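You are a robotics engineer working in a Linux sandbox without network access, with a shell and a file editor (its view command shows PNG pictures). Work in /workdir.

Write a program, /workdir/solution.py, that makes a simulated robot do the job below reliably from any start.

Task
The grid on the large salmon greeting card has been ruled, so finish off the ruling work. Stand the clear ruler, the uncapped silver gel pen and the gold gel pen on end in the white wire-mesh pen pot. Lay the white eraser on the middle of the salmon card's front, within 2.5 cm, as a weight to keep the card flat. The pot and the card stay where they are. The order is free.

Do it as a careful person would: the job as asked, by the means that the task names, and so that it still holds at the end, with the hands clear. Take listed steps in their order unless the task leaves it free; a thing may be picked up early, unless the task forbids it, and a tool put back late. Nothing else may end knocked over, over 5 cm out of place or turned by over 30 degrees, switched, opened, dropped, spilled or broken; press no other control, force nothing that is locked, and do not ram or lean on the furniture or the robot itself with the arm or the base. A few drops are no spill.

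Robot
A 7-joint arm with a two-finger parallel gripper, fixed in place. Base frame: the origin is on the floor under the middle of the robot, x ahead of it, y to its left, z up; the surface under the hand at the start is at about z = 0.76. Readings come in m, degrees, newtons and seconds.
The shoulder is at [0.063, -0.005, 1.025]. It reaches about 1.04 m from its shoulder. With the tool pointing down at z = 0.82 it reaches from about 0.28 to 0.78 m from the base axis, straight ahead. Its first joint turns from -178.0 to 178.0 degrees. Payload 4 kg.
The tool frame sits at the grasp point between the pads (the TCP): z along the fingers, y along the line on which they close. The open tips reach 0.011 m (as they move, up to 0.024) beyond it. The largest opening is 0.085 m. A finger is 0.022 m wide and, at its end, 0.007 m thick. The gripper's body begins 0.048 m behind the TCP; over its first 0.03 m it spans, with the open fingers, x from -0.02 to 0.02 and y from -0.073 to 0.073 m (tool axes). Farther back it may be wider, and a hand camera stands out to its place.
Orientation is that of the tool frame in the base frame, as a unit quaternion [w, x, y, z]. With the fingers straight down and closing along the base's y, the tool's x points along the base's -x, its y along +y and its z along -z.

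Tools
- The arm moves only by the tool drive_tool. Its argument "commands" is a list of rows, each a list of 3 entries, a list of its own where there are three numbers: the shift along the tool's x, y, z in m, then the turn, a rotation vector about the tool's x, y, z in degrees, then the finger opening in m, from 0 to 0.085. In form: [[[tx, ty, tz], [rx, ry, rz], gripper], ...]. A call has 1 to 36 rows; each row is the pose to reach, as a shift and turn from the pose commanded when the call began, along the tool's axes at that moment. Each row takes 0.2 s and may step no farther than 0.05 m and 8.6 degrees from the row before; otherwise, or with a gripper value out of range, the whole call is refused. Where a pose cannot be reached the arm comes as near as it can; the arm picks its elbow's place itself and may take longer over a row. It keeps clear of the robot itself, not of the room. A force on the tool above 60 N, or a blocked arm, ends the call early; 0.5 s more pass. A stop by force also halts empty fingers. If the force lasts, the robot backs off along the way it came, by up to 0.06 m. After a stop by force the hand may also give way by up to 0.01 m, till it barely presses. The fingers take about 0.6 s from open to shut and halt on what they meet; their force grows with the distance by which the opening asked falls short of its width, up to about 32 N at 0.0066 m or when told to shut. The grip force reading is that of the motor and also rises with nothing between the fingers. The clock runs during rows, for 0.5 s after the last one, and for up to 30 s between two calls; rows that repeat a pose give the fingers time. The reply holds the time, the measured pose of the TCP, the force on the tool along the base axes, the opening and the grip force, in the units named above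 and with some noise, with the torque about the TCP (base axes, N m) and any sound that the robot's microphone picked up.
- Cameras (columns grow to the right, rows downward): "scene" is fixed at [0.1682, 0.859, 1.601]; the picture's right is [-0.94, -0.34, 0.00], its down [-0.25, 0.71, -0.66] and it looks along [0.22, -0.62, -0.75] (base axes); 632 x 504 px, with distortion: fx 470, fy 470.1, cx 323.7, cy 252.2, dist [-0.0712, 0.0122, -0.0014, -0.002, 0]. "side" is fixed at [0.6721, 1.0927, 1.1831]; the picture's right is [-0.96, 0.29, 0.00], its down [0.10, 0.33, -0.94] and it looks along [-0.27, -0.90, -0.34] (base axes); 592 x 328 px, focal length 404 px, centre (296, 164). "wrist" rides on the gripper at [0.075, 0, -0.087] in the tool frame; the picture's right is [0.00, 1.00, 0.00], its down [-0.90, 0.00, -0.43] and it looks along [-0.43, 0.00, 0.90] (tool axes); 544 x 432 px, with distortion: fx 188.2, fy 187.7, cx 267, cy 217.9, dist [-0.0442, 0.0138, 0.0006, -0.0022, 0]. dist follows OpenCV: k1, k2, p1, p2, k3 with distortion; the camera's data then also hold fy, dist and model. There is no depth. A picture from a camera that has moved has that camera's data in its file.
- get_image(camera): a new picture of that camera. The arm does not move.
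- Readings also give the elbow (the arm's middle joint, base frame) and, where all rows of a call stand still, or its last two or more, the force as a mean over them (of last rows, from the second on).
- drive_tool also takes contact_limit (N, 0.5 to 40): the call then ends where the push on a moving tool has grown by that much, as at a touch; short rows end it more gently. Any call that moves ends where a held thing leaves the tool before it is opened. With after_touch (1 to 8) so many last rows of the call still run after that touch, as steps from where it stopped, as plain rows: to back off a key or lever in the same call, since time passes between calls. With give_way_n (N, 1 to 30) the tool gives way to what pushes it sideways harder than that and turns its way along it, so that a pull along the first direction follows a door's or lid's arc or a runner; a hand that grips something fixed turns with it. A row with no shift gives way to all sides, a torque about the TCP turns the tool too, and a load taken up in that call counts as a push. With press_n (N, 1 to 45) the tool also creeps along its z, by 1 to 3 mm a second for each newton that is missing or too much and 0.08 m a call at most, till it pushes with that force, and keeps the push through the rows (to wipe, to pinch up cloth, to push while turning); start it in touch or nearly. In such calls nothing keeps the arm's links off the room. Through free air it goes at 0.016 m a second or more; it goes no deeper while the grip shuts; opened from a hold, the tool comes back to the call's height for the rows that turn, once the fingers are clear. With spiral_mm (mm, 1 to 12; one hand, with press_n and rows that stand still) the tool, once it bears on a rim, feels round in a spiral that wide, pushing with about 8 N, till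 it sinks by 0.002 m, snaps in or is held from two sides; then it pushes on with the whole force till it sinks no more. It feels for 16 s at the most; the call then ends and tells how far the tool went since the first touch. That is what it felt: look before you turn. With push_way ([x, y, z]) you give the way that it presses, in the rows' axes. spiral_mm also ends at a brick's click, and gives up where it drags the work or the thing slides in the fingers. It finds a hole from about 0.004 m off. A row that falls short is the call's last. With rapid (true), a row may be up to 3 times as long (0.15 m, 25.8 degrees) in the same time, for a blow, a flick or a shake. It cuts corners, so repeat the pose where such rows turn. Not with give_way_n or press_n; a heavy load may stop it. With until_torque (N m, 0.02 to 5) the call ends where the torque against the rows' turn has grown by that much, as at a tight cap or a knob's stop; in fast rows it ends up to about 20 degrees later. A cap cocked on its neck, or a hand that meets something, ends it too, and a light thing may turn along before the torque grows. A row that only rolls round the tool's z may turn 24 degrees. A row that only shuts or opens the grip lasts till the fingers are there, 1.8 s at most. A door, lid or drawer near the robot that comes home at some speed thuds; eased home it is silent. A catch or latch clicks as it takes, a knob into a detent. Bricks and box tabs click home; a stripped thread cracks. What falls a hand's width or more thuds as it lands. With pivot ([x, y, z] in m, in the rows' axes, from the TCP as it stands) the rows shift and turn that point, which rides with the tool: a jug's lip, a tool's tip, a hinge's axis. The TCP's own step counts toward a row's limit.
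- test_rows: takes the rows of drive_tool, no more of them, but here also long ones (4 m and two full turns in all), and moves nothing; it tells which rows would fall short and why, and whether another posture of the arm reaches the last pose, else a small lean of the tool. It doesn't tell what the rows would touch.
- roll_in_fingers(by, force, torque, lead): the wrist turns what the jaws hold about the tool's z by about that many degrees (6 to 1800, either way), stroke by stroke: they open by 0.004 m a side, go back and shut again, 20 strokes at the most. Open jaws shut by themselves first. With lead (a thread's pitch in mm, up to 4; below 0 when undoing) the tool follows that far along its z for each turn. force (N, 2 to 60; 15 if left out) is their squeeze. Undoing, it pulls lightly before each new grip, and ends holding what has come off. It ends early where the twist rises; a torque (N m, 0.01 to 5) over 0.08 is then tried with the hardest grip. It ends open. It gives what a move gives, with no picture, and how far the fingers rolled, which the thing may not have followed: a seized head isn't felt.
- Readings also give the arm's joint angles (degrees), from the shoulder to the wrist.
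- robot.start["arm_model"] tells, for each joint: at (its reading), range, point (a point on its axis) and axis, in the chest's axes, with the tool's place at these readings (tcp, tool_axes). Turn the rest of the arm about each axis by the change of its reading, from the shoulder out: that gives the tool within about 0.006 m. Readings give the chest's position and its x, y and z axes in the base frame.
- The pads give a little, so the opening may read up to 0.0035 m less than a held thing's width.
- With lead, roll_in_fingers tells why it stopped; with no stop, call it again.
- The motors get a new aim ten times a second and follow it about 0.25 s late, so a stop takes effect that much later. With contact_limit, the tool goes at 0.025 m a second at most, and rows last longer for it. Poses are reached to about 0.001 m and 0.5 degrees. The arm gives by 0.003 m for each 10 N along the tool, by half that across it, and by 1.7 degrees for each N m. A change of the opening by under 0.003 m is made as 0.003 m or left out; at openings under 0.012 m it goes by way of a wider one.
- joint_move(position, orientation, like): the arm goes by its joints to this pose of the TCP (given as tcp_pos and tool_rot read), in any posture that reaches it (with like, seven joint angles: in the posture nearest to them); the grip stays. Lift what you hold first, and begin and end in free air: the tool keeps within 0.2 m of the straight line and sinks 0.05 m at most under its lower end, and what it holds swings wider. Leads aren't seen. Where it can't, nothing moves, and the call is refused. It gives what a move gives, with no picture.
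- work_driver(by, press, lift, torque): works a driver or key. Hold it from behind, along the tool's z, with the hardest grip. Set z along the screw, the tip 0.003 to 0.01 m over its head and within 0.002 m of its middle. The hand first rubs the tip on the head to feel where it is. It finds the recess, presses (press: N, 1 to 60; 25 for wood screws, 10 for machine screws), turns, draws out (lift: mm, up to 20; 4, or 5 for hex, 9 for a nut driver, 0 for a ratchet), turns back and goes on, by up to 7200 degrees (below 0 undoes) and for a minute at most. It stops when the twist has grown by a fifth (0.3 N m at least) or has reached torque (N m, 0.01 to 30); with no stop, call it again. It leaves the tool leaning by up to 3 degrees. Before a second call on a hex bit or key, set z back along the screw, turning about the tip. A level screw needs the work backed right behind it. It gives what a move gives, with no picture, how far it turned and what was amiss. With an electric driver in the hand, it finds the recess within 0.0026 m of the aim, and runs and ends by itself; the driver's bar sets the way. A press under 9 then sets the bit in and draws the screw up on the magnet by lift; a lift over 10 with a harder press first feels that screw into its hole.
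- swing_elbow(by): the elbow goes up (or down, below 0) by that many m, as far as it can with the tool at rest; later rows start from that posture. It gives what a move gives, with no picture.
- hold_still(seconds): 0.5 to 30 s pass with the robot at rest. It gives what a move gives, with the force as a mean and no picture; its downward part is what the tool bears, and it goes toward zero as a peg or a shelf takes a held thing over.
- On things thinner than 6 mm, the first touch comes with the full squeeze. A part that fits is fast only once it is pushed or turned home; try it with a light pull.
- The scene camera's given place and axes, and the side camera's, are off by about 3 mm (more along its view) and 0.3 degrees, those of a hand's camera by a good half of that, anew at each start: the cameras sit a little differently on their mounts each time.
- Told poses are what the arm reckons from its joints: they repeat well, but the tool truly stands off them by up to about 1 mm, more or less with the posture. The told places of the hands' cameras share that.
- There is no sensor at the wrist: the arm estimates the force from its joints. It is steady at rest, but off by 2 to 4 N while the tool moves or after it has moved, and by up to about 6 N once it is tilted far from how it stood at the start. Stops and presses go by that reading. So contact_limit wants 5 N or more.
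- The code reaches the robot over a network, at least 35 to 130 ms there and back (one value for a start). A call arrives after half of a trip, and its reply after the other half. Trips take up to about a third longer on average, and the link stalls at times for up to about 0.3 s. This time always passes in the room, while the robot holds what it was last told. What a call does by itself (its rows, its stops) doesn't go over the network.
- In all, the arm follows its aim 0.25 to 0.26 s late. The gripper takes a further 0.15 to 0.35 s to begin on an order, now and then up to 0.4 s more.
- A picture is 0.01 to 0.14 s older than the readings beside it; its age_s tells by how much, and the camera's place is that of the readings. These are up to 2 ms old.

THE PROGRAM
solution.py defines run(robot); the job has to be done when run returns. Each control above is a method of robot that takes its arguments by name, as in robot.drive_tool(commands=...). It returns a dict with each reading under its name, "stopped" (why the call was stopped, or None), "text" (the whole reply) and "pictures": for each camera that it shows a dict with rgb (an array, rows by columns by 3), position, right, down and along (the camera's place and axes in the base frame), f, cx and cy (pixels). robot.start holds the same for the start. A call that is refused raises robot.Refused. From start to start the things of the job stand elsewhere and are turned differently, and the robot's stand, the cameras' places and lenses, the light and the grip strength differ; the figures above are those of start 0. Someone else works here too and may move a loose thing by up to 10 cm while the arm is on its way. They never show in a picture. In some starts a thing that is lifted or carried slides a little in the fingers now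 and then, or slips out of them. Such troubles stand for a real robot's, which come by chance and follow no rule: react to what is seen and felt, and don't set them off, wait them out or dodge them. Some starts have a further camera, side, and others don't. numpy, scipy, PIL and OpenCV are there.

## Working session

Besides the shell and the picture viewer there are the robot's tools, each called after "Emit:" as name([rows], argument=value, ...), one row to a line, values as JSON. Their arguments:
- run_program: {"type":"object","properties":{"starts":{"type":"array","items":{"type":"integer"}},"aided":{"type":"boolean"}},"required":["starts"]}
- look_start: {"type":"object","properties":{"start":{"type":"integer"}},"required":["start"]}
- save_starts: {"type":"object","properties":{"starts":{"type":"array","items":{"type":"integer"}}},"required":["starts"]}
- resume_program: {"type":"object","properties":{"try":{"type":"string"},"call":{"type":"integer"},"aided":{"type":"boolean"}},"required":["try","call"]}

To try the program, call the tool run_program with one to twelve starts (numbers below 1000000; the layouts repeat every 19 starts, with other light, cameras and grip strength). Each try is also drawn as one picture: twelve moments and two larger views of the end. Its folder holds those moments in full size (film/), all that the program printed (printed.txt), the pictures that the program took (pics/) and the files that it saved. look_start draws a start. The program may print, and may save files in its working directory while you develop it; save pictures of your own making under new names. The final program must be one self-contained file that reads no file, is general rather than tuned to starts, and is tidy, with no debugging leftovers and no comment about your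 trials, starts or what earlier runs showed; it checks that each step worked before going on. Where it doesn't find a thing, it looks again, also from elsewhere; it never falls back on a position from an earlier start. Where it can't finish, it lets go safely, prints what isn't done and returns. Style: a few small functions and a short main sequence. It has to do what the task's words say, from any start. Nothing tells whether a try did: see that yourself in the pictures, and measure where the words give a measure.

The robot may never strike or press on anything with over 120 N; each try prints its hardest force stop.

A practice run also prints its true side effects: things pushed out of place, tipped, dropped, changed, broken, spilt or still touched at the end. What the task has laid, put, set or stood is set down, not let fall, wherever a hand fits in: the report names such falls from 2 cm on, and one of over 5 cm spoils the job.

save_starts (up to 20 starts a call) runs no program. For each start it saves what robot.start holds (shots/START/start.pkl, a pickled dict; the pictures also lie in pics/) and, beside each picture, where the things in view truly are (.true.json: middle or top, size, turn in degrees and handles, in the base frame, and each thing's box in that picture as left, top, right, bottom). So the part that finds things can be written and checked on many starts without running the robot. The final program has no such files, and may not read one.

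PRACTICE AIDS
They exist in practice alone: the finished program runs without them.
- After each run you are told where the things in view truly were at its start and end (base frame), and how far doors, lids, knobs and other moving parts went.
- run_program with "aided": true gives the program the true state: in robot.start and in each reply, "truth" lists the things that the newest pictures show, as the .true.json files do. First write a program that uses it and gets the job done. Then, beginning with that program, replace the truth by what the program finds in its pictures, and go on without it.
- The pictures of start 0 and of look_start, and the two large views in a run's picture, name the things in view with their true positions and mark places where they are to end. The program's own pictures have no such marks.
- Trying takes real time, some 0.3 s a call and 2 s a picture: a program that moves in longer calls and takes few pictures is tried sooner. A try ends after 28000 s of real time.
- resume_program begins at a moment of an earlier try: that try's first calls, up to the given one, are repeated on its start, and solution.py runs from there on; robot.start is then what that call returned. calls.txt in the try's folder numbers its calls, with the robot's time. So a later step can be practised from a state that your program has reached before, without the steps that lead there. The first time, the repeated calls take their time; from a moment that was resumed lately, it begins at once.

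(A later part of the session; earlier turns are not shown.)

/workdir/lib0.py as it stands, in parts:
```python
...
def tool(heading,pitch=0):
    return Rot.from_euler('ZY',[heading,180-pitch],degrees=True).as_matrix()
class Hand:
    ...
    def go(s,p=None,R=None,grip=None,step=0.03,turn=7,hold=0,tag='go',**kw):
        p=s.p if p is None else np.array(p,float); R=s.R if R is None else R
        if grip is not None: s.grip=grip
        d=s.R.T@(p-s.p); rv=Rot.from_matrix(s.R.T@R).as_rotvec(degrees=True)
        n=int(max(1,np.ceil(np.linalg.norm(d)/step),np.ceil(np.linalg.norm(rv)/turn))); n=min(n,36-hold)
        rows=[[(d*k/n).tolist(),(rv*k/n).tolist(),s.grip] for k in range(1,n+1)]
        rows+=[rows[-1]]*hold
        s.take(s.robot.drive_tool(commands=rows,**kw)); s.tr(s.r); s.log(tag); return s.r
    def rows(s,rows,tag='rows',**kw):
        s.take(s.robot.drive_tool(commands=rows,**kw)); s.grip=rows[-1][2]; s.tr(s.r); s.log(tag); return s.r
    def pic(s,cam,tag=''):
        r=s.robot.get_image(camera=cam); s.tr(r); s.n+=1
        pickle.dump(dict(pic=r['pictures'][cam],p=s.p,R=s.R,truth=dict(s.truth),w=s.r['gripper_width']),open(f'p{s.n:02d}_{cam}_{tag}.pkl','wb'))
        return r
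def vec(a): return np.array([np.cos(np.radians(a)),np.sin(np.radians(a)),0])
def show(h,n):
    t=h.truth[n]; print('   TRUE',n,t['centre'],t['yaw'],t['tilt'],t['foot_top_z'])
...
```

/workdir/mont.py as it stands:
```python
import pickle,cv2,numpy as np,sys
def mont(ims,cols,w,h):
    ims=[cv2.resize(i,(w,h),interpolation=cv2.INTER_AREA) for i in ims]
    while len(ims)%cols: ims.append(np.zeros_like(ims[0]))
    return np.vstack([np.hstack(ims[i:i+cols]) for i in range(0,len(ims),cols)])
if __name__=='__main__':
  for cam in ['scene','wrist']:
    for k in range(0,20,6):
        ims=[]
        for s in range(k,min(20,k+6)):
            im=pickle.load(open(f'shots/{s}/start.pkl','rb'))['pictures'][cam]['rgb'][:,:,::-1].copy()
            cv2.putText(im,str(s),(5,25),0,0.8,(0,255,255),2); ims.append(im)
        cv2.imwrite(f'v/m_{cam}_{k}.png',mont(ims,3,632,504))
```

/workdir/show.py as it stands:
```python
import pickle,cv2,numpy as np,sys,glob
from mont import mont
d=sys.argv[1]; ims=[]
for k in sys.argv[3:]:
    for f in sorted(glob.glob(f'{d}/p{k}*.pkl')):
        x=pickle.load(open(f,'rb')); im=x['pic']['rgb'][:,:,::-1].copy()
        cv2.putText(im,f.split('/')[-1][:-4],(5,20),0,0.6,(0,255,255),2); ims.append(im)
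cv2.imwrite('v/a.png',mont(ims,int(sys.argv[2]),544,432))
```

```bash
cd /workdir; head -32 runs/005_start0/printed.txt | cut -c1-150; python3 show.py runs/005_start0 3 04 05 06 08 09 11 12 22 25 26 27 28
```

```text
go t 3.2 p [0.3325 0.2801 0.9799] F [0.5, 0.1, -0.5] w 0.0347 g 0.1 
go t 6.5 p [0.3314 0.2799 0.8998] F [0.7, 0.3, -0.5] w 0.0347 g 0.1 
go t 8.0 p [0.332  0.2799 0.8101] F [0.8, -0.7, 0.1] w 0.0347 g 0.1 
go t 9.2 p [0.3317 0.2801 0.795 ] F [0.1, 0.1, 0.4] w 0.0347 g 0.1 
go t 10.2 p [0.3321 0.2809 0.7856] F [0.2, 0.6, -0.2] w 0.0347 g 0.0 
close t 12.0 p [0.3321 0.2808 0.7856] F [0.2, 0.4, -0.2] w 0.0095 g 31.6 
   TRUE silver gel pen [0.38, 0.281, 0.764] -90.0 90 [0.76, 0.769]
lift t 13.6 p [0.3326 0.2804 0.8264] F [1.2, 0.9, -1.1] w 0.0095 g 32.3 
   TRUE silver gel pen [0.38, 0.28, 0.805] -90.0 90 [0.799, 0.81]
go t 15.4 p [0.3323 0.2793 0.9501] F [0.4, 0.3, -1.2] w 0.0095 g 31.6 
go t 19.0 p [0.3514 0.1706 0.999 ] F [-0.2, -0.6, -0.1] w 0.0095 g 32.0 
   TRUE silver gel pen [0.341, 0.217, 0.977] 13.0 89 [0.972, 0.983]
go t 21.1 p [0.3522 0.1707 1.03  ] F [2.2, 0.3, 0.2] w 0.0095 g 32.1 
   TRUE silver gel pen [0.348, 0.189, 0.981] 8.0 45 [0.928, 1.035]
go t 22.7 p [0.3835 0.0837 1.0484] F [1.1, 0.6, 0.1] w 0.0095 g 30.9 
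   TRUE silver gel pen [0.386, 0.073, 0.998] 7.0 11 [0.927, 1.068]
go t 24.7 p [0.3837 0.083  0.9584] F [1.6, 1.4, -0.1] w 0.0095 g 32.0 
   TRUE silver gel pen [0.386, 0.072, 0.907] 7.0 11 [0.837, 0.978]
seat t 29.6 p [0.3835 0.0828 0.8837] F [1.3, 1.5, -0.7] w 0.0088 g 32.0 stopped in row 21: the force on the tool changed by as much 
   TRUE silver gel pen [0.386, 0.073, 0.833] -11.0 13 [0.763, 0.903]
foot [0.383  0.0874 0.7644]
lean t 31.1 p [0.3896 0.0604 0.8812] F [1.4, 1.5, -1.5] w 0.0088 g 31.9 
   TRUE silver gel pen [0.389, 0.06, 0.83] -10.0 25 [0.764, 0.896]
open t 33.0 p [0.39   0.0603 0.8815] F [1.2, 1.0, -1.3] w 0.0255 g 0.0 
   TRUE silver gel pen [0.383, 0.069, 0.822] 22.0 34 [0.761, 0.884]
go t 34.0 p [0.3792 0.1045 0.9021] F [2.1, 0.4, -1.3] w 0.0255 g 0.0 
   TRUE silver gel pen [0.383, 0.069, 0.822] 22.0 34 [0.761, 0.884]
go t 36.6 p [0.3518 0.1707 0.9993] F [0.6, 0.2, 0.0] w 0.0847 g 0.2 
go t 38.4 p [0.3867 0.0137 0.9809] F [0.3, 0.1, -0.3] w 0.0847 g 0.0 
   TRUE silver gel pen [0.383, 0.069, 0.822] 22.0 34 [0.761, 0.884]
   TRUE pen pot [0.374, 0.073, 0.809] 32.0 0 [0.76, 0.858]
go t 42.0 p [0.4263 0.4506 0.9791] F [-0.6, 0.3, 0.5] w 0.0347 g 0.0 
```

View /workdir/v/a.png

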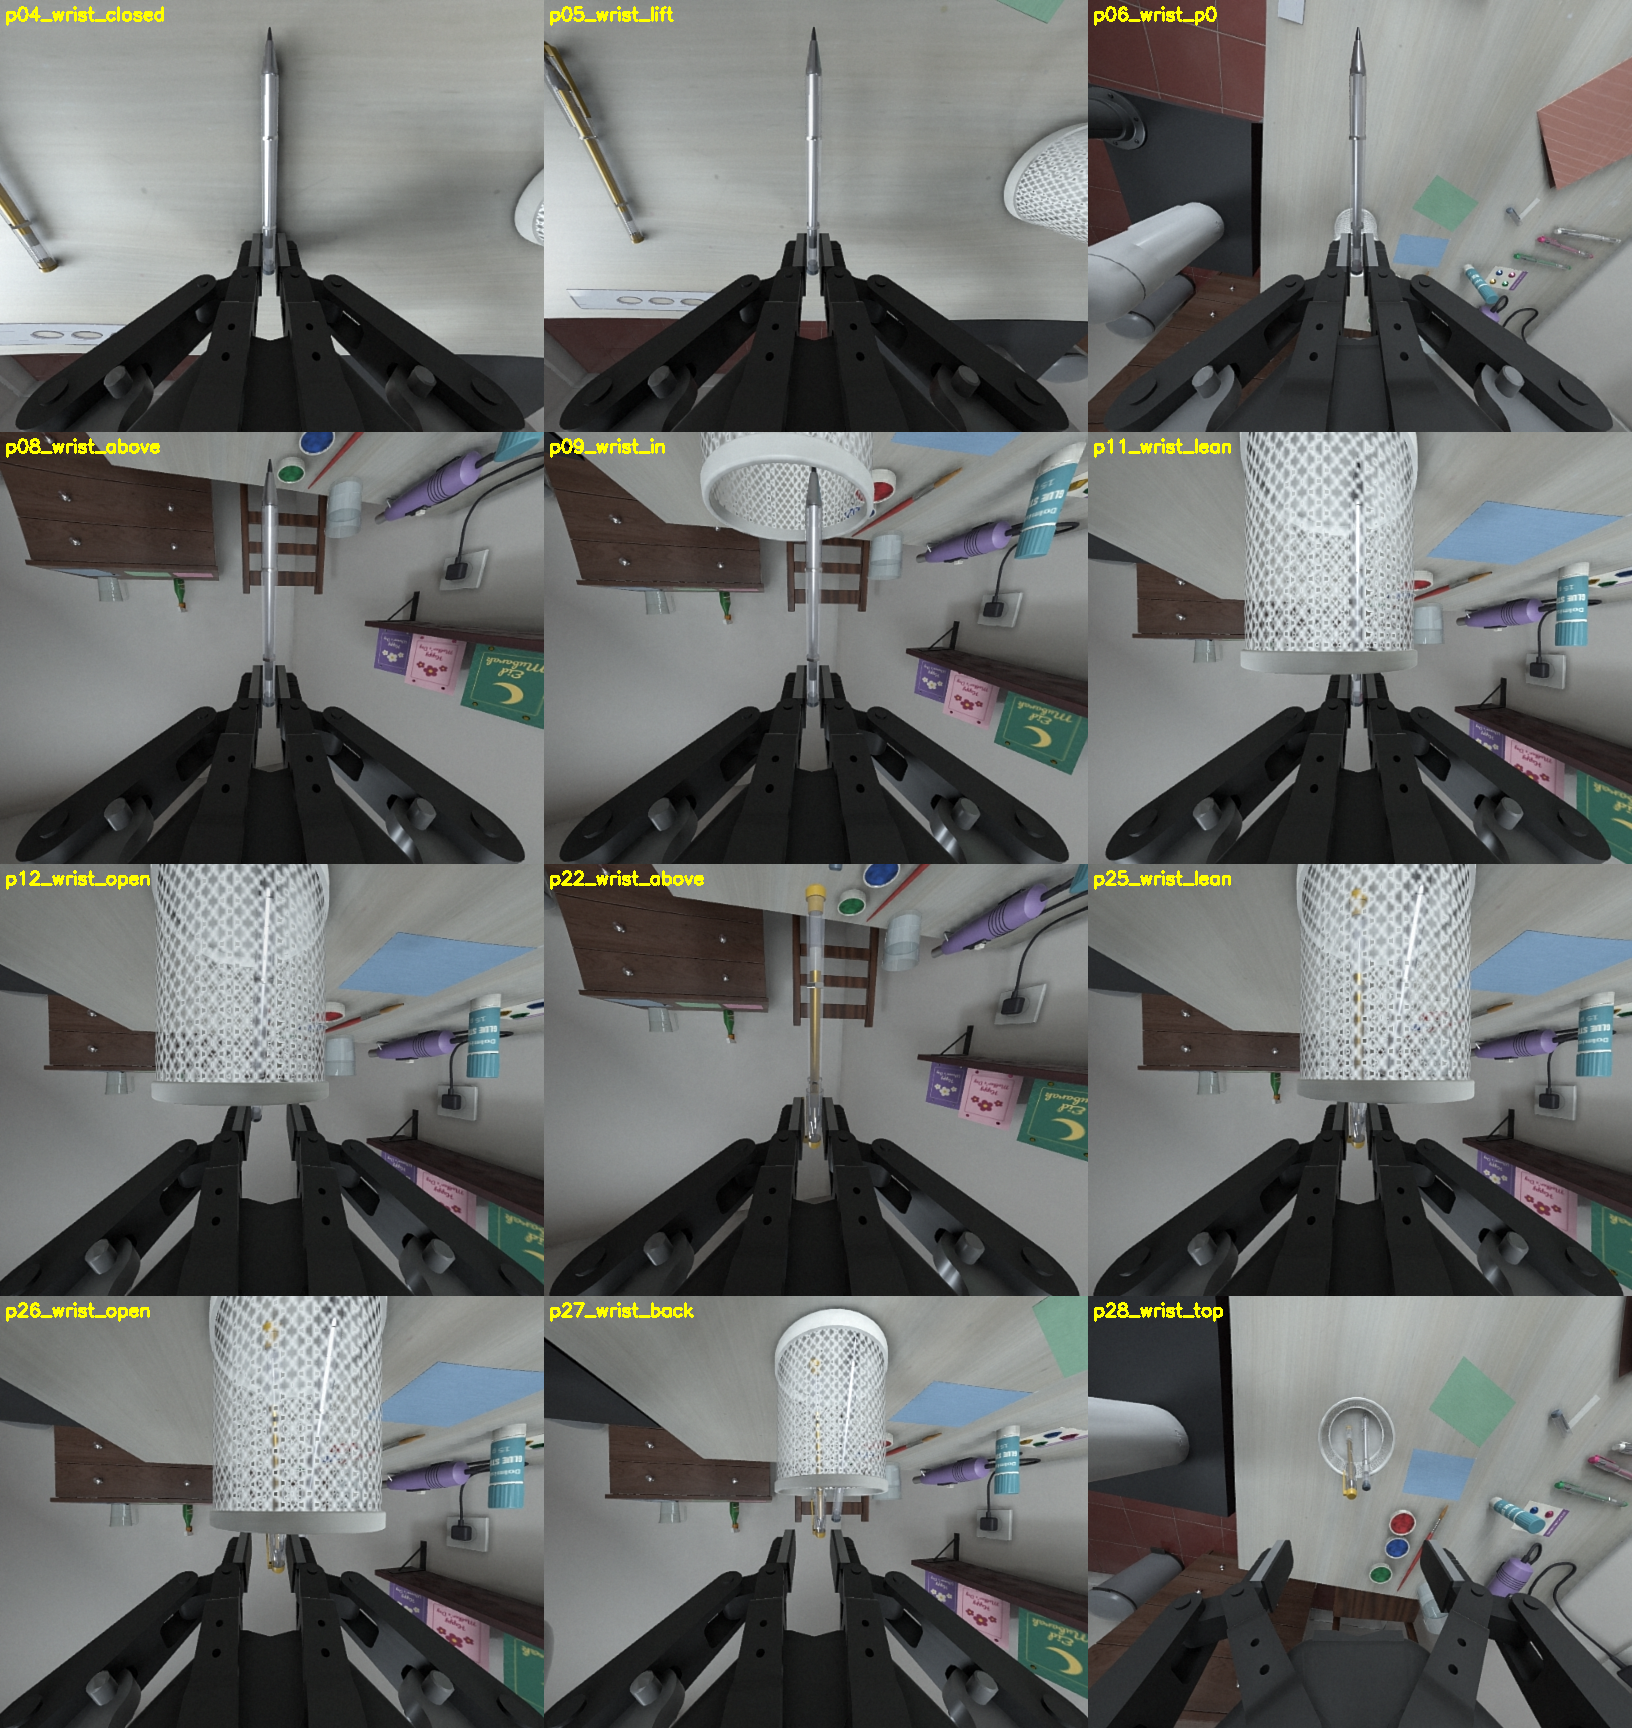

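```bash
cd /workdir; cat > e1.py <<'E'
def run(robot):
    h=Hand(robot)
    h.go([0.25,0.45,0.98],tool(0),grip=0.06); h.pic('wrist')
    def ruler():
        h.pic('wrist'); show(h,'clear ruler'); ru=h.truth['clear ruler']; return np.array(ru['centre']),ru['yaw']
    for w,press,d,dyaw in [(0.06,5,[0.05,0,0],0),(0.06,5,[0,0,0],30),(0.08,3,[0,0,0],30),(0.06,5,[0,0.04,0],0)]:
        print('=====',w,press,d,dyaw)
        c,yaw=ruler(); hd=(yaw+90+60)%180-60
        h.go([c[0],c[1],0.80],tool(hd),grip=w,hold=1); c,yaw=ruler()
        h.go([c[0],c[1],0.79],tool(hd),grip=w)
        h.go([c[0],c[1],0.765],tool(hd),step=0.003,contact_limit=5,tag='touch')
        h.go(h.p+d,Rot.from_euler('z',dyaw,degrees=True).as_matrix()@h.R,step=0.006,turn=4,press_n=press,tag='drag')
        h.go(h.p+[0,0,0.03]); ruler()
    for w,press,d,dyaw in [(0.031,2,[0,0,0],30),(0.031,2,[-0.03,0,0],0)]:
        print('===== straddle',w,press,d,dyaw)
        c,yaw=ruler(); hd=(yaw+100)%180-100
        h.go([c[0],c[1],0.80],tool(hd),grip=0.042,hold=1); c,yaw=ruler()
        h.go([c[0],c[1],0.79],tool(hd))
        h.go([c[0],c[1],0.765],tool(hd),step=0.003,contact_limit=5,tag='touch')
        h.rows([[Z,Z,w]]*3,tag='close')
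        h.go(h.p+d,Rot.from_euler('z',dyaw,degrees=True).as_matrix()@h.R,step=0.006,turn=4,press_n=press,tag='drag')
        h.rows([[Z,Z,0.042]]*3,tag='open')
        h.go(h.p+[0,0,0.03]); ruler()
E
cat lib0.py e1.py > solution.py
```

```text
(no output)
```

Emit:
resume_program(try="runs/005_start0", call=66, aided=true)

```text
start 0: the program ran to its end; ended at 154 s after 54 calls; force stops 0; side effects: none; picture: runs/006_start0/film.png
truly, at the start (base frame, m): clear ruler middle [0.223, 0.459, 0.761], turned -91.0 degrees; pen pot middle [0.374, 0.073, 0.809], turned 32.0 degrees; silver gel pen middle [0.38, 0.28, 0.764], turned -90.0 degrees; gold gel pen middle [0.38, 0.45, 0.765], turned -90.0 degrees; eraser middle [0.438, 0.584, 0.766], turned -90.0 degrees; card front top [0.721, 0.35, 0.767], turned -90.0 degrees; green note card middle [0.53, 0.155, 0.76], turned -107.0 degrees; gold pen cap middle [0.433, 0.449, 0.766], turned -90.0 degrees; blue note card middle [0.522, 0.045, 0.76], turned -85.0 degrees; glue stick cap middle [0.645, 0.025, 0.835], turned -90.0 degrees
truly, at the end (base frame, m): clear ruler middle [0.244, 0.48, 0.761], turned -72.0 degrees; pen pot middle [0.375, 0.073, 0.809], turned 33.0 degrees; silver gel pen middle [0.387, 0.07, 0.823], turned 23.0 degrees; gold gel pen middle [0.371, 0.054, 0.83], turned -166.0 degrees; eraser middle [0.438, 0.584, 0.766], turned -90.0 degrees; card front top [0.721, 0.35, 0.767], turned -90.0 degrees; white note card middle [0.525, 0.55, 0.76], turned -76.0 degrees; cream note card middle [0.54, 0.656, 0.76], turned -97.0 degrees; pink note card middle [0.525, 0.752, 0.76], turned -88.0 degrees; rubber stamp middle [0.635, 0.54, 0.793], turned -66.0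 degrees; green note card middle [0.53, 0.155, 0.76], turned -107.0 degrees; rubber stamp middle [0.665, 0.625, 0.793], turned -103.0 degrees
truly, parts that move: card cover turns from 0 (shut) to 178 (open) degrees: 4.9 at the start, 4.9 to 4.9 on the way, 4.9 at the end
opped in row 8: the force on the tool changed by as much a
drag t 123.3 p [0.2669 0.4577 0.7747] F [-1.6, 0.6, 2.9] w 0.0802 g 0.7 
go t 124.2 p [0.2669 0.4579 0.8034] F [-0.5, -0.9, -0.4] w 0.0799 g 0.1 
   TRUE clear ruler [0.271, 0.46, 0.761] -77.0 0 [0.76, 0.762]
===== 0.06 5 [0, 0.04, 0] 0
   TRUE clear ruler [0.271, 0.46, 0.761] -77.0 0 [0.76, 0.762]
go t 126.0 p [0.2719 0.4601 0.7998] F [0.0, -0.2, -0.1] w 0.0598 g 0.1 
   TRUE clear ruler [0.271, 0.46, 0.761] -77.0 0 [0.76, 0.762]
go t 127.0 p [0.2703 0.4605 0.7902] F [0.8, 0.6, -0.1] w 0.0598 g 0.1 
touch t 128.7 p [0.27   0.4602 0.7809] F [0.0, 1.2, 1.6] w 0.0605 g 0.1 stopped in row 6: the force on the tool changed by as much a
drag t 130.7 p [0.2704 0.4997 0.7807] F [0.7, -1.6, 5.2] w 0.0605 g 1.0 
go t 131.6 p [0.2705 0.5002 0.8089] F [0.4, -0.1, 0.3] w 0.0598 g 0.1 
   TRUE clear ruler [0.272, 0.484, 0.761] -77.0 0 [0.76, 0.762]
===== straddle 0.031 2 [0, 0, 0] 30
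   TRUE clear ruler [0.272, 0.484, 0.761] -77.0 0 [0.76, 0.762]
go t 135.2 p [0.2715 0.4831 0.7999] F [-0.5, 0.1, 0.4] w 0.0422 g 0.1 
   TRUE clear ruler [0.272, 0.484, 0.761] -77.0 0 [0.76, 0.762]
go t 136.2 p [0.2725 0.4845 0.7902] F [0.4, -0.3, 0.8] w 0.0425 g 0.1 
touch t 137.8 p [0.2725 0.4842 0.7824] F [-1.0, -1.4, 1.4] w 0.0425 g 0.8 stopped in row 5: the force on the tool changed by as much a
close t 139.3 p [0.2727 0.485  0.7836] F [-0.2, -0.1, 3.1] w 0.0316 g 0.5 
drag t 141.5 p [0.2719 0.4843 0.7847] F [0.8, 0.0, 3.2] w 0.0316 g 0.5 
open t 143.1 p [0.2719 0.4843 0.7846] F [0.6, 0.2, 0.1] w 0.0425 g 0.1 
go t 144.0 p [0.2725 0.4836 0.8145] F [0.0, -0.9, 0.6] w 0.0425 g 0.0 
   TRUE clear ruler [0.273, 0.482, 0.761] -72.0 0 [0.76, 0.762]
===== straddle 0.031 2 [-0.03, 0, 0] 0
   TRUE clear ruler [0.273, 0.482, 0.761] -72.0 0 [0.76, 0.762]
go t 145.8 p [0.273  0.4824 0.8   ] F [-0.2, 0.1, 0.4] w 0.0425 g 0.0 
   TRUE clear ruler [0.273, 0.482, 0.761] -72.0 0 [0.76, 0.762]
go t 146.6 p [0.2724 0.4821 0.789 ] F [-0.6, -0.6, 0.5] w 0.0425 g 0.0 
touch t 148.2 p [0.2731 0.4825 0.7822] F [-1.1, -0.5, 2.0] w 0.0425 g 0.0 stopped in row 5: the force on the tool changed by as much a
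close t 149.8 p [0.2723 0.4829 0.7837] F [-2.2, 0.4, 3.1] w 0.0316 g 0.8 
drag t 151.4 p [0.2438 0.4819 0.7837] F [1.2, 0.2, 2.2] w 0.0316 g 0.1 
open t 152.9 p [0.243  0.4822 0.7825] F [0.4, -0.6, 0.3] w 0.0425 g 0.0 
go t 153.9 p [0.2427 0.4819 0.8132] F [0.1, -0.1, -0.9] w 0.0425 g 0.1 
   TRUE clear ruler [0.244, 0.48, 0.761] -72.0 0 [0.76, 0.762]
```

```bash
cd /workdir; grep -v '^go' runs/006_start0/printed.txt | cut -c1-150
```

```text
===== 0.06 5 [0.05, 0, 0] 0
   TRUE clear ruler [0.223, 0.459, 0.761] -91.0 0 [0.76, 0.762]
   TRUE clear ruler [0.223, 0.459, 0.761] -91.0 0 [0.76, 0.762]
touch t 105.9 p [0.223  0.4599 0.7807] F [-0.2, -0.5, 1.6] w 0.0598 g 0.1 stopped in row 6: the force on the tool changed by as much a
drag t 108.3 p [0.2728 0.459  0.7808] F [-0.3, 0.2, 3.7] w 0.0605 g 0.6 
   TRUE clear ruler [0.263, 0.458, 0.761] -91.0 0 [0.76, 0.762]
===== 0.06 5 [0, 0, 0] 30
   TRUE clear ruler [0.263, 0.458, 0.761] -91.0 0 [0.76, 0.762]
   TRUE clear ruler [0.263, 0.458, 0.761] -91.0 0 [0.76, 0.762]
touch t 113.0 p [0.2634 0.4587 0.7809] F [0.0, -0.5, 0.7] w 0.0605 g 0.1 stopped in row 6: the force on the tool changed by as much a
drag t 115.3 p [0.2637 0.4589 0.7806] F [-0.8, -0.4, 6.7] w 0.0609 g 1.9 
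   TRUE clear ruler [0.267, 0.458, 0.761] -85.0 0 [0.76, 0.762]
===== 0.08 3 [0, 0, 0] 30
   TRUE clear ruler [0.267, 0.458, 0.761] -85.0 0 [0.76, 0.762]
   TRUE clear ruler [0.267, 0.458, 0.761] -85.0 0 [0.76, 0.762]
touch t 121.1 p [0.2674 0.4583 0.7748] F [-0.1, -0.1, 1.4] w 0.0802 g 0.6 stopped in row 8: the force on the tool changed by as much a
drag t 123.3 p [0.2669 0.4577 0.7747] F [-1.6, 0.6, 2.9] w 0.0802 g 0.7 
   TRUE clear ruler [0.271, 0.46, 0.761] -77.0 0 [0.76, 0.762]
===== 0.06 5 [0, 0.04, 0] 0
   TRUE clear ruler [0.271, 0.46, 0.761] -77.0 0 [0.76, 0.762]
   TRUE clear ruler [0.271, 0.46, 0.761] -77.0 0 [0.76, 0.762]
touch t 128.7 p [0.27   0.4602 0.7809] F [0.0, 1.2, 1.6] w 0.0605 g 0.1 stopped in row 6: the force on the tool changed by as much a
drag t 130.7 p [0.2704 0.4997 0.7807] F [0.7, -1.6, 5.2] w 0.0605 g 1.0 
   TRUE clear ruler [0.272, 0.484, 0.761] -77.0 0 [0.76, 0.762]
===== straddle 0.031 2 [0, 0, 0] 30
   TRUE clear ruler [0.272, 0.484, 0.761] -77.0 0 [0.76, 0.762]
   TRUE clear ruler [0.272, 0.484, 0.761] -77.0 0 [0.76, 0.762]
touch t 137.8 p [0.2725 0.4842 0.7824] F [-1.0, -1.4, 1.4] w 0.0425 g 0.8 stopped in row 5: the force on the tool changed by as much a
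close t 139.3 p [0.2727 0.485  0.7836] F [-0.2, -0.1, 3.1] w 0.0316 g 0.5 
drag t 141.5 p [0.2719 0.4843 0.7847] F [0.8, 0.0, 3.2] w 0.0316 g 0.5 
open t 143.1 p [0.2719 0.4843 0.7846] F [0.6, 0.2, 0.1] w 0.0425 g 0.1 
   TRUE clear ruler [0.273, 0.482, 0.761] -72.0 0 [0.76, 0.762]
===== straddle 0.031 2 [-0.03, 0, 0] 0
   TRUE clear ruler [0.273, 0.482, 0.761] -72.0 0 [0.76, 0.762]
   TRUE clear ruler [0.273, 0.482, 0.761] -72.0 0 [0.76, 0.762]
touch t 148.2 p [0.2731 0.4825 0.7822] F [-1.1, -0.5, 2.0] w 0.0425 g 0.0 stopped in row 5: the force on the tool changed by as much a
close t 149.8 p [0.2723 0.4829 0.7837] F [-2.2, 0.4, 3.1] w 0.0316 g 0.8 
drag t 151.4 p [0.2438 0.4819 0.7837] F [1.2, 0.2, 2.2] w 0.0316 g 0.1 
open t 152.9 p [0.243  0.4822 0.7825] F [0.4, -0.6, 0.3] w 0.0425 g 0.0 
   TRUE clear ruler [0.244, 0.48, 0.761] -72.0 0 [0.76, 0.762]
```

```bash
cd /workdir; cat > e1.py <<'E'
def run(robot):
    h=Hand(robot)
    def ruler(p=True):
        h.pic('wrist'); ru=h.truth['clear ruler']
        if p: show(h,'clear ruler')
        return np.array(ru['centre']),ru['yaw']
    def rz(a): return Rot.from_euler('z',a,degrees=True).as_matrix()
    for w,press,off,d,dyaw in [(0.035,2,0,[0.05,0,0],0),(0.035,2,0,[0,0,0],35),(0.037,3,0,[0,0,0],-35),(0.035,2,0.06,[0,0,0],35)]:
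        print('===== straddle',w,press,off,d,dyaw)
        c,yaw=ruler(); hd=(yaw+120)%180-120; c=c+off*vec(hd)
        h.go([c[0],c[1],0.82],tool(hd),grip=0.042,hold=1)
        h.go([c[0],c[1],0.79],tool(hd))
        h.go([c[0],c[1],0.765],tool(hd),step=0.003,contact_limit=5,tag='touch')
        h.rows([[Z,Z,w]]*3,tag='close')
        h.go(h.p+d,rz(dyaw)@h.R,step=0.006,turn=4,press_n=press,tag='drag')
        h.rows([[Z,Z,0.042]]*3,tag='open')
        h.go(h.p+[0,0,0.03])
    for w,press,off,d,dyaw in [(0.02,10,0,[0,-0.05,0],0),(0.02,4,0,[0,0.05,0],0),(0.0,6,0.085,[0.05,0.03,0],0),(0.08,10,0,[0,0,0],30)]:
        print('===== top',w,press,off,d,dyaw)
        c,yaw=ruler(); hd=(yaw+90+60)%180-60; c=c+off*vec(hd-90)
        h.go([c[0],c[1],0.82],tool(hd),grip=w,hold=1)
        h.go([c[0],c[1],0.793],tool(hd),grip=w)
        h.go([c[0],c[1],0.765],tool(hd),step=0.003,contact_limit=5,tag='touch')
        h.rows([[Z,Z,w]]*3,tag='press',press_n=press)
        h.go(h.p+d,rz(dyaw)@h.R,step=0.004,turn=3,press_n=press,tag='drag')
        h.go(h.p+[0,0,0.03])
    ruler()
E
cat lib0.py e1.py > solution.py
```

```text
(no output)
```

Emit:
resume_program(try="runs/006_start0", call=69, aided=true)

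```text
start 0: the program ran to its end; ended at 186 s after 61 calls; force stops 0; side effects: none; picture: runs/007_start0/film.png
truly, at the start (base frame, m): clear ruler middle [0.223, 0.459, 0.761], turned -91.0 degrees; pen pot middle [0.374, 0.073, 0.809], turned 32.0 degrees; silver gel pen middle [0.38, 0.28, 0.764], turned -90.0 degrees; gold gel pen middle [0.38, 0.45, 0.765], turned -90.0 degrees; eraser middle [0.438, 0.584, 0.766], turned -90.0 degrees; card front top [0.721, 0.35, 0.767], turned -90.0 degrees; green note card middle [0.53, 0.155, 0.76], turned -107.0 degrees; gold pen cap middle [0.433, 0.449, 0.766], turned -90.0 degrees; blue note card middle [0.522, 0.045, 0.76], turned -85.0 degrees; glue stick cap middle [0.645, 0.025, 0.835], turned -90.0 degrees
truly, at the end (base frame, m): clear ruler middle [0.299, 0.474, 0.761], turned -73.0 degrees; pen pot middle [0.375, 0.073, 0.809], turned 33.0 degrees; silver gel pen middle [0.387, 0.07, 0.823], turned 23.0 degrees; gold gel pen middle [0.371, 0.054, 0.83], turned -166.0 degrees; eraser middle [0.438, 0.584, 0.766], turned -90.0 degrees; card front top [0.721, 0.35, 0.767], turned -90.0 degrees; white note card middle [0.525, 0.55, 0.76], turned -76.0 degrees; cream note card middle [0.54, 0.656, 0.76], turned -97.0 degrees; rubber stamp middle [0.635, 0.54, 0.793], turned -66.0 degrees; pink note card middle [0.525, 0.752, 0.76], turned -88.0 degrees; rubber stamp middle [0.665, 0.625, 0.793], turned -103.0 degrees; green note card middle [0.53, 0.155, 0.76], turned -107.0 degrees; rubber stamp middle [0.645, 0.705, 0.793], turned -86.0 degrees; green card offcut middle [0.725, 0.51, 0.76], turned -65.0 degrees; card cover middle [0.721, 0.35, 0.767], turned to 4.9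 degrees (shut 0.0, open 178.0); yellow note card middle [0.527, 0.852, 0.76], turned -101.0 degrees
truly, parts that move: card cover turns from 0 (shut) to 178 (open) degrees: 4.9 at the start, 4.9 to 4.9 on the way, 4.9 at the end
 g 0.0 
===== top 0.02 10 0 [0, -0.05, 0] 0
   TRUE clear ruler [0.262, 0.456, 0.761] -86.0 0 [0.76, 0.762]
go t 149.1 p [0.2619 0.4557 0.82  ] F [-1.4, -0.5, -0.4] w 0.0204 g 0.0 
go t 149.9 p [0.2623 0.4565 0.7926] F [0.7, -0.3, -0.8] w 0.0204 g 0.0 
touch t 151.3 p [0.2626 0.4561 0.7863] F [0.2, -0.8, 0.3] w 0.0204 g 0.0 stopped in row 4: the force on the tool changed by as much a
press t 152.5 p [0.2625 0.4565 0.7861] F [0.1, -2.8, 11.0] w 0.0204 g 0.5 
drag t 156.1 p [0.2632 0.408  0.7859] F [0.4, 0.7, 11.5] w 0.0201 g 1.4 
go t 157.1 p [0.2623 0.4053 0.8102] F [1.1, 0.1, -0.6] w 0.019 g 0.0 
===== top 0.02 4 0 [0, 0.05, 0] 0
   TRUE clear ruler [0.261, 0.429, 0.761] -86.0 0 [0.76, 0.762]
go t 158.2 p [0.2608 0.4296 0.8197] F [1.1, -0.5, 0.8] w 0.019 g 0.2 
go t 159.0 p [0.261  0.429  0.7925] F [-0.1, 0.2, -0.1] w 0.0197 g 0.1 
touch t 160.6 p [0.2611 0.4293 0.7861] F [-0.5, 0.2, 0.8] w 0.019 g 0.0 stopped in row 5: the force on the tool changed by as much a
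press t 161.8 p [0.2613 0.4294 0.786 ] F [-0.6, -0.7, 4.3] w 0.019 g 0.0 
drag t 164.9 p [0.2612 0.4788 0.7861] F [0.0, -2.0, 4.4] w 0.019 g 0.1 
go t 165.9 p [0.2618 0.4785 0.8151] F [0.3, 1.0, 0.2] w 0.0197 g 0.0 
===== top 0.0 6 0.085 [0.05, 0.03, 0] 0
   TRUE clear ruler [0.262, 0.451, 0.761] -86.0 0 [0.76, 0.762]
go t 167.6 p [0.2673 0.3667 0.8199] F [-0.1, 0.5, 0.1] w 0.0 g 23.0 
go t 168.3 p [0.2683 0.3657 0.7921] F [-0.2, -0.6, 0.6] w 0.0 g 22.7 
touch t 169.9 p [0.2684 0.3663 0.786 ] F [-0.4, -0.8, 1.8] w 0.0 g 21.9 stopped in row 5: the force on the tool changed by as much a
press t 171.0 p [0.2684 0.3663 0.786 ] F [-0.8, -1.6, 5.6] w 0.0 g 21.7 
drag t 174.6 p [0.3175 0.3966 0.7857] F [-1.9, -1.2, 6.8] w 0.0 g 21.7 
go t 175.6 p [0.3184 0.3962 0.8143] F [-0.5, 0.4, 0.5] w 0.0 g 22.6 
===== top 0.08 10 0 [0, 0, 0] 30
   TRUE clear ruler [0.299, 0.476, 0.761] -82.0 0 [0.76, 0.762]
go t 177.0 p [0.2984 0.4761 0.8193] F [-0.8, 0.5, -0.3] w 0.0802 g 0.1 
go t 177.8 p [0.2997 0.4761 0.7936] F [0.1, 0.9, 0.0] w 0.0802 g 0.0 
touch t 180.2 p [0.2993 0.476  0.7748] F [-0.9, 0.7, 1.3] w 0.0802 g 0.1 stopped in row 9: the force on the tool changed by as much a
press t 182.4 p [0.2998 0.477  0.774 ] F [-0.8, 0.6, 10.3] w 0.0816 g 4.1 
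drag t 185.0 p [0.3006 0.4779 0.7734] F [0.8, 1.1, 10.0] w 0.0819 g 4.6 
go t 185.8 p [0.2995 0.4762 0.7971] F [0.6, 0.1, -0.2] w 0.0799 g 0.1 stopped in row 2: the held thing left the tool; the commande
   TRUE clear ruler [0.299, 0.474, 0.761] -73.0 0 [0.76, 0.762]
```

```bash
cd /workdir; grep -v '^go' runs/007_start0/printed.txt | cut -c1-100
```

```text
===== straddle 0.035 2 0 [0.05, 0, 0] 0
   TRUE clear ruler [0.223, 0.459, 0.761] -91.0 0 [0.76, 0.762]
touch t 107.3 p [0.223  0.4589 0.7824] F [-0.1, -0.3, 1.9] w 0.0422 g 0.0 stopped in row 5: the forc
close t 108.9 p [0.2231 0.4591 0.7832] F [1.6, 0.6, 2.6] w 0.0357 g 0.9 
drag t 111.3 p [0.2729 0.4594 0.784 ] F [-0.9, -1.2, 2.9] w 0.0357 g 1.0 
open t 112.6 p [0.2731 0.459  0.7833] F [0.5, -0.9, -0.6] w 0.0425 g 0.1 
===== straddle 0.035 2 0 [0, 0, 0] 35
   TRUE clear ruler [0.268, 0.459, 0.761] -91.0 0 [0.76, 0.762]
touch t 117.1 p [0.2686 0.4586 0.7823] F [-0.9, -0.5, 1.5] w 0.0425 g 0.2 stopped in row 5: the forc
close t 119.4 p [0.2686 0.4591 0.783 ] F [-0.3, -0.3, 3.1] w 0.0357 g 0.9 
drag t 121.8 p [0.2686 0.4592 0.7844] F [0.3, -1.4, 2.4] w 0.036 g 0.8 
open t 123.3 p [0.2685 0.4592 0.7833] F [0.1, -1.3, 2.3] w 0.0422 g 0.0 
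===== straddle 0.037 3 0 [0, 0, 0] -35
   TRUE clear ruler [0.268, 0.458, 0.761] -89.0 0 [0.76, 0.762]
touch t 128.5 p [0.2685 0.4576 0.7824] F [0.4, 0.1, 1.7] w 0.0422 g 0.0 stopped in row 5: the force 
close t 129.9 p [0.2685 0.458  0.7829] F [1.0, -0.7, 3.0] w 0.0367 g 1.0 
drag t 132.2 p [0.268  0.4586 0.7841] F [0.4, -0.4, 3.7] w 0.0371 g 1.3 
open t 134.0 p [0.2678 0.4583 0.7842] F [0.5, -0.3, -1.1] w 0.0422 g 0.0 
===== straddle 0.035 2 0.06 [0, 0, 0] 35
   TRUE clear ruler [0.267, 0.457, 0.761] -91.0 0 [0.76, 0.762]
touch t 139.3 p [0.2664 0.3977 0.7821] F [0.6, -0.6, 0.8] w 0.0422 g 0.0 stopped in row 5: the force
close t 141.6 p [0.2665 0.3969 0.7831] F [0.2, -0.2, 2.0] w 0.0354 g 0.1 
drag t 144.0 p [0.2665 0.3969 0.7844] F [0.2, -1.2, 2.7] w 0.0354 g 0.7 
open t 145.5 p [0.2665 0.3967 0.7834] F [0.0, -1.3, 0.2] w 0.0425 g 0.1 
===== top 0.02 10 0 [0, -0.05, 0] 0
   TRUE clear ruler [0.262, 0.456, 0.761] -86.0 0 [0.76, 0.762]
touch t 151.3 p [0.2626 0.4561 0.7863] F [0.2, -0.8, 0.3] w 0.0204 g 0.0 stopped in row 4: the force
press t 152.5 p [0.2625 0.4565 0.7861] F [0.1, -2.8, 11.0] w 0.0204 g 0.5 
drag t 156.1 p [0.2632 0.408  0.7859] F [0.4, 0.7, 11.5] w 0.0201 g 1.4 
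===== top 0.02 4 0 [0, 0.05, 0] 0
   TRUE clear ruler [0.261, 0.429, 0.761] -86.0 0 [0.76, 0.762]
touch t 160.6 p [0.2611 0.4293 0.7861] F [-0.5, 0.2, 0.8] w 0.019 g 0.0 stopped in row 5: the force 
press t 161.8 p [0.2613 0.4294 0.786 ] F [-0.6, -0.7, 4.3] w 0.019 g 0.0 
drag t 164.9 p [0.2612 0.4788 0.7861] F [0.0, -2.0, 4.4] w 0.019 g 0.1 
===== top 0.0 6 0.085 [0.05, 0.03, 0] 0
   TRUE clear ruler [0.262, 0.451, 0.761] -86.0 0 [0.76, 0.762]
touch t 169.9 p [0.2684 0.3663 0.786 ] F [-0.4, -0.8, 1.8] w 0.0 g 21.9 stopped in row 5: the force 
press t 171.0 p [0.2684 0.3663 0.786 ] F [-0.8, -1.6, 5.6] w 0.0 g 21.7 
drag t 174.6 p [0.3175 0.3966 0.7857] F [-1.9, -1.2, 6.8] w 0.0 g 21.7 
===== top 0.08 10 0 [0, 0, 0] 30
   TRUE clear ruler [0.299, 0.476, 0.761] -82.0 0 [0.76, 0.762]
touch t 180.2 p [0.2993 0.476  0.7748] F [-0.9, 0.7, 1.3] w 0.0802 g 0.1 stopped in row 9: the force
press t 182.4 p [0.2998 0.477  0.774 ] F [-0.8, 0.6, 10.3] w 0.0816 g 4.1 
drag t 185.0 p [0.3006 0.4779 0.7734] F [0.8, 1.1, 10.0] w 0.0819 g 4.6 
   TRUE clear ruler [0.299, 0.474, 0.761] -73.0 0 [0.76, 0.762]
```

```bash
cd /workdir; cat > e1.py <<'E'
def run(robot):
    h=Hand(robot)
    def ruler(p=True):
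        h.pic('wrist'); ru=h.truth['clear ruler']
        if p: show(h,'clear ruler')
        return np.array(ru['centre']),ru['yaw']
    def rz(a): return Rot.from_euler('z',a,degrees=True).as_matrix()
    for w,press,off,d,dyaw in [(0.035,12,0,[0,0,0],30),(0.031,12,0,[0,0,0],30),(0.031,6,0,[0,0,0],-30)]:
        print('===== straddle',w,press,off,d,dyaw)
        c,yaw=ruler(); hd=(yaw+120)%180-120; c=c+off*vec(hd)
        h.go([c[0],c[1],0.82],tool(hd),grip=0.042,hold=1)
        h.go([c[0],c[1],0.79],tool(hd))
        h.go([c[0],c[1],0.765],tool(hd),step=0.003,contact_limit=5,tag='touch')
        h.rows([[Z,Z,0.042]]*3,tag='press',press_n=press)
        h.rows([[Z,Z,w]]*3,tag='close')
        h.go(h.p+d,rz(dyaw)@h.R,step=0.006,turn=1.5,press_n=press,tag='drag')
        h.rows([[Z,Z,0.042]]*3,tag='open')
        h.go(h.p+[0,0,0.03])
    for w,press,off,d,dyaw in [(0.0,3,0.09,[0.05,0,0],0),(0.0,3,0.0,[0.03,0,0],0),(0.055,4,0,[0,0,0],30)]:
        print('===== corner',w,press,off,d,dyaw)
        c,yaw=ruler(); hd=(yaw+90+80)%180-80; c=c+off*vec(hd-90)
        R=tool(hd,35); tip=np.array([0.011,0,0.024 if w==0 else 0.020]); c=c-R@tip
        h.go(c+[0,0,0.04],R,grip=w,hold=1)
        h.go(c+[0,0,0.008],R,grip=w)
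        h.go(c-[0,0,0.012],R,step=0.003,contact_limit=5,tag='touch'); print('tip z',(h.p+h.R@tip)[2]); h.pic('wrist','corner')
        down=(h.R.T@[0,0,-1]).tolist()
        h.rows([[Z,Z,w]]*3,tag='press',press_n=press,push_way=down)
        h.go(h.p+d,rz(dyaw)@h.R,step=0.004,turn=3,press_n=press,push_way=down,tag='drag');print('tip z',(h.p+h.R@tip)[2])
        h.go(h.p+[0,0,0.03])
    ruler()
E
cat lib0.py e1.py > solution.py
```

```text
(no output)
```

Emit:
resume_program(try="runs/007_start0", call=77, aided=true)

```text
start 0: the program ran to its end; ended at 184 s after 52 calls; force stops 0; side effects: none; picture: runs/008_start0/film.png
truly, at the start (base frame, m): clear ruler middle [0.223, 0.459, 0.761], turned -91.0 degrees; pen pot middle [0.374, 0.073, 0.809], turned 32.0 degrees; silver gel pen middle [0.38, 0.28, 0.764], turned -90.0 degrees; gold gel pen middle [0.38, 0.45, 0.765], turned -90.0 degrees; eraser middle [0.438, 0.584, 0.766], turned -90.0 degrees; card front top [0.721, 0.35, 0.767], turned -90.0 degrees; green note card middle [0.53, 0.155, 0.76], turned -107.0 degrees; gold pen cap middle [0.433, 0.449, 0.766], turned -90.0 degrees; blue note card middle [0.522, 0.045, 0.76], turned -85.0 degrees; glue stick cap middle [0.645, 0.025, 0.835], turned -90.0 degrees
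truly, at the end (base frame, m): clear ruler middle [0.336, 0.462, 0.761], turned -71.0 degrees; pen pot middle [0.375, 0.073, 0.809], turned 33.0 degrees; silver gel pen middle [0.387, 0.07, 0.823], turned 23.0 degrees; gold gel pen middle [0.371, 0.054, 0.83], turned -166.0 degrees; eraser middle [0.438, 0.584, 0.766], turned -90.0 degrees; card front top [0.721, 0.35, 0.767], turned -90.0 degrees; white note card middle [0.525, 0.55, 0.76], turned -76.0 degrees; cream note card middle [0.54, 0.656, 0.76], turned -97.0 degrees; rubber stamp middle [0.635, 0.54, 0.793], turned -66.0 degrees; pink note card middle [0.525, 0.752, 0.76], turned -88.0 degrees; green note card middle [0.53, 0.155, 0.76], turned -107.0 degrees; rubber stamp middle [0.665, 0.625, 0.793], turned -103.0 degrees; rubber stamp middle [0.645, 0.705, 0.793], turned -86.0 degrees; green card offcut middle [0.725, 0.51, 0.76], turned -65.0 degrees; card cover middle [0.721, 0.35, 0.767], turned to 4.9 degrees (shut 0.0, open 178.0); salmon greeting card middle [0.72, 0.35, 0.76], turned -90.0 degrees
truly, parts that move: card cover turns from 0 (shut) to 178 (open) degrees: 4.9 at the start, 4.9 to 4.9 on the way, 4.9 at the end
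 w 0.0425 g 0.2 
touch t 143.2 p [0.271  0.4613 0.7825] F [-0.2, 0.5, -0.5] w 0.0425 g 0.1 stopped in row 5: the force on the tool changed by as much a
press t 144.3 p [0.2711 0.4612 0.7823] F [-1.0, -1.9, 6.6] w 0.0428 g 0.4 
close t 145.9 p [0.271  0.4623 0.7835] F [-1.4, -0.7, 9.2] w 0.0313 g 3.6 
drag t 150.4 p [0.2708 0.4617 0.785 ] F [-0.2, -0.1, 6.6] w 0.0303 g 1.4 
open t 152.4 p [0.2705 0.4615 0.7853] F [-0.3, 0.0, 0.2] w 0.0422 g 0.0 
go t 153.4 p [0.2702 0.461  0.8116] F [0.8, 0.0, 0.5] w 0.0422 g 0.0 
===== corner 0.0 3 0.09 [0.05, 0, 0] 0
   TRUE clear ruler [0.27, 0.461, 0.761] -93.0 0 [0.76, 0.762]
go t 157.9 p [0.2608 0.3718 0.8273] F [-0.6, 0.8, 0.1] w 0.0 g 25.6 
go t 158.8 p [0.2601 0.3712 0.7947] F [-0.6, 0.6, 0.4] w 0.0 g 26.2 
touch t 160.5 p [0.2604 0.3719 0.7878] F [-1.0, 0.6, 0.4] w 0.0 g 21.8 stopped in row 5: the force on the tool changed by as much a
tip z 0.761835933452271
press t 161.8 p [0.2607 0.3715 0.7877] F [-1.1, 1.0, 3.7] w 0.0 g 22.0 
drag t 164.9 p [0.3107 0.3705 0.7877] F [-1.4, 0.1, 1.2] w 0.0 g 22.2 
tip z 0.7617240249662989
go t 165.9 p [0.3107 0.3707 0.8178] F [-0.3, 1.0, 0.6] w 0.0 g 25.8 
===== corner 0.0 3 0.0 [0.03, 0, 0] 0
   TRUE clear ruler [0.309, 0.46, 0.761] -87.0 0 [0.76, 0.762]
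go t 167.4 p [0.3044 0.4607 0.8266] F [-0.6, 0.5, -0.3] w 0.0 g 25.7 
go t 168.4 p [0.3045 0.459  0.7946] F [-0.8, -0.7, 0.1] w 0.0 g 25.6 
touch t 170.1 p [0.3046 0.4596 0.7858] F [-1.5, -1.6, 2.4] w 0.0 g 26.6 stopped in row 6: the force on the tool changed by as much a
tip z 0.7598453328267022
press t 171.4 p [0.3046 0.4596 0.7858] F [-1.2, -1.7, 3.8] w 0.0 g 25.1 
drag t 173.5 p [0.3337 0.4593 0.7876] F [-2.6, -0.3, 3.2] w 0.0 g 21.8 
tip z 0.7616457539279003
go t 174.5 p [0.3352 0.459  0.8163] F [-1.0, -0.1, 0.0] w 0.0 g 25.7 
===== corner 0.055 4 0 [0, 0, 0] 30
   TRUE clear ruler [0.334, 0.46, 0.761] -88.0 0 [0.76, 0.762]
go t 176.1 p [0.3307 0.4606 0.824 ] F [-0.9, -0.2, 0.5] w 0.0547 g 0.1 
go t 177.2 p [0.3315 0.4603 0.7915] F [-0.3, 0.6, -0.8] w 0.0547 g 0.0 
touch t 179.0 p [0.3321 0.4591 0.7828] F [-2.1, 0.7, 0.0] w 0.0547 g 0.1 stopped in row 6: the force on the tool changed by as much a
tip z 0.76011038969488
press t 180.2 p [0.3322 0.4596 0.7827] F [-1.2, 0.5, 4.2] w 0.0551 g 0.9 
drag t 182.8 p [0.3317 0.4601 0.7844] F [-0.9, 0.5, 4.2] w 0.0547 g 0.4 
tip z 0.7617225469279649
go t 183.8 p [0.3313 0.4596 0.8125] F [-1.7, -0.4, -0.6] w 0.0547 g 0.1 
   TRUE clear ruler [0.336, 0.462, 0.761] -71.0 0 [0.76, 0.762]
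```

```bash
cd /workdir; grep -v '^go' runs/008_start0/printed.txt | cut -c1-100
```

```text
===== straddle 0.035 12 0 [0, 0, 0] 30
   TRUE clear ruler [0.268, 0.459, 0.761] -91.0 0 [0.76, 0.762]
touch t 117.3 p [0.2686 0.4588 0.7823] F [-0.5, -1.3, 1.8] w 0.0425 g 0.0 stopped in row 5: the forc
press t 119.1 p [0.2691 0.459  0.7822] F [-0.8, -4.8, 13.4] w 0.0415 g 1.4 
close t 121.2 p [0.2692 0.4596 0.783 ] F [-1.0, -3.4, 13.5] w 0.036 g 1.1 
drag t 125.8 p [0.2686 0.4612 0.784 ] F [-0.9, -1.6, 12.2] w 0.036 g 2.5 
open t 127.6 p [0.2686 0.4613 0.7835] F [0.7, -0.1, 0.3] w 0.0422 g 0.1 
===== straddle 0.031 12 0 [0, 0, 0] 30
   TRUE clear ruler [0.272, 0.46, 0.761] -91.0 0 [0.76, 0.762]
touch t 132.8 p [0.272  0.46   0.7824] F [-0.1, 0.1, 1.0] w 0.0422 g 0.2 stopped in row 5: the force
press t 134.0 p [0.2722 0.46   0.7822] F [-1.4, -3.5, 13.2] w 0.0428 g 1.7 
close t 136.0 p [0.2728 0.4615 0.7836] F [-1.7, -2.9, 14.2] w 0.0309 g 1.5 
drag t 137.2 p [0.273  0.4624 0.7845] F [-0.6, -1.1, 1.4] w 0.0303 g 0.1 stopped in row 4: the held 
open t 138.7 p [0.273  0.4625 0.7834] F [-0.4, -0.5, 0.0] w 0.0425 g 0.1 
===== straddle 0.031 6 0 [0, 0, 0] -30
   TRUE clear ruler [0.271, 0.461, 0.761] -91.0 0 [0.76, 0.762]
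touch t 143.2 p [0.271  0.4613 0.7825] F [-0.2, 0.5, -0.5] w 0.0425 g 0.1 stopped in row 5: the forc
press t 144.3 p [0.2711 0.4612 0.7823] F [-1.0, -1.9, 6.6] w 0.0428 g 0.4 
close t 145.9 p [0.271  0.4623 0.7835] F [-1.4, -0.7, 9.2] w 0.0313 g 3.6 
drag t 150.4 p [0.2708 0.4617 0.785 ] F [-0.2, -0.1, 6.6] w 0.0303 g 1.4 
open t 152.4 p [0.2705 0.4615 0.7853] F [-0.3, 0.0, 0.2] w 0.0422 g 0.0 
===== corner 0.0 3 0.09 [0.05, 0, 0] 0
   TRUE clear ruler [0.27, 0.461, 0.761] -93.0 0 [0.76, 0.762]
touch t 160.5 p [0.2604 0.3719 0.7878] F [-1.0, 0.6, 0.4] w 0.0 g 21.8 stopped in row 5: the force o
tip z 0.761835933452271
press t 161.8 p [0.2607 0.3715 0.7877] F [-1.1, 1.0, 3.7] w 0.0 g 22.0 
drag t 164.9 p [0.3107 0.3705 0.7877] F [-1.4, 0.1, 1.2] w 0.0 g 22.2 
tip z 0.7617240249662989
===== corner 0.0 3 0.0 [0.03, 0, 0] 0
   TRUE clear ruler [0.309, 0.46, 0.761] -87.0 0 [0.76, 0.762]
touch t 170.1 p [0.3046 0.4596 0.7858] F [-1.5, -1.6, 2.4] w 0.0 g 26.6 stopped in row 6: the force 
tip z 0.7598453328267022
press t 171.4 p [0.3046 0.4596 0.7858] F [-1.2, -1.7, 3.8] w 0.0 g 25.1 
drag t 173.5 p [0.3337 0.4593 0.7876] F [-2.6, -0.3, 3.2] w 0.0 g 21.8 
tip z 0.7616457539279003
===== corner 0.055 4 0 [0, 0, 0] 30
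   TRUE clear ruler [0.334, 0.46, 0.761] -88.0 0 [0.76, 0.762]
touch t 179.0 p [0.3321 0.4591 0.7828] F [-2.1, 0.7, 0.0] w 0.0547 g 0.1 stopped in row 6: the force
tip z 0.76011038969488
press t 180.2 p [0.3322 0.4596 0.7827] F [-1.2, 0.5, 4.2] w 0.0551 g 0.9 
drag t 182.8 p [0.3317 0.4601 0.7844] F [-0.9, 0.5, 4.2] w 0.0547 g 0.4 
tip z 0.7617225469279649
   TRUE clear ruler [0.336, 0.462, 0.761] -71.0 0 [0.76, 0.762]
```

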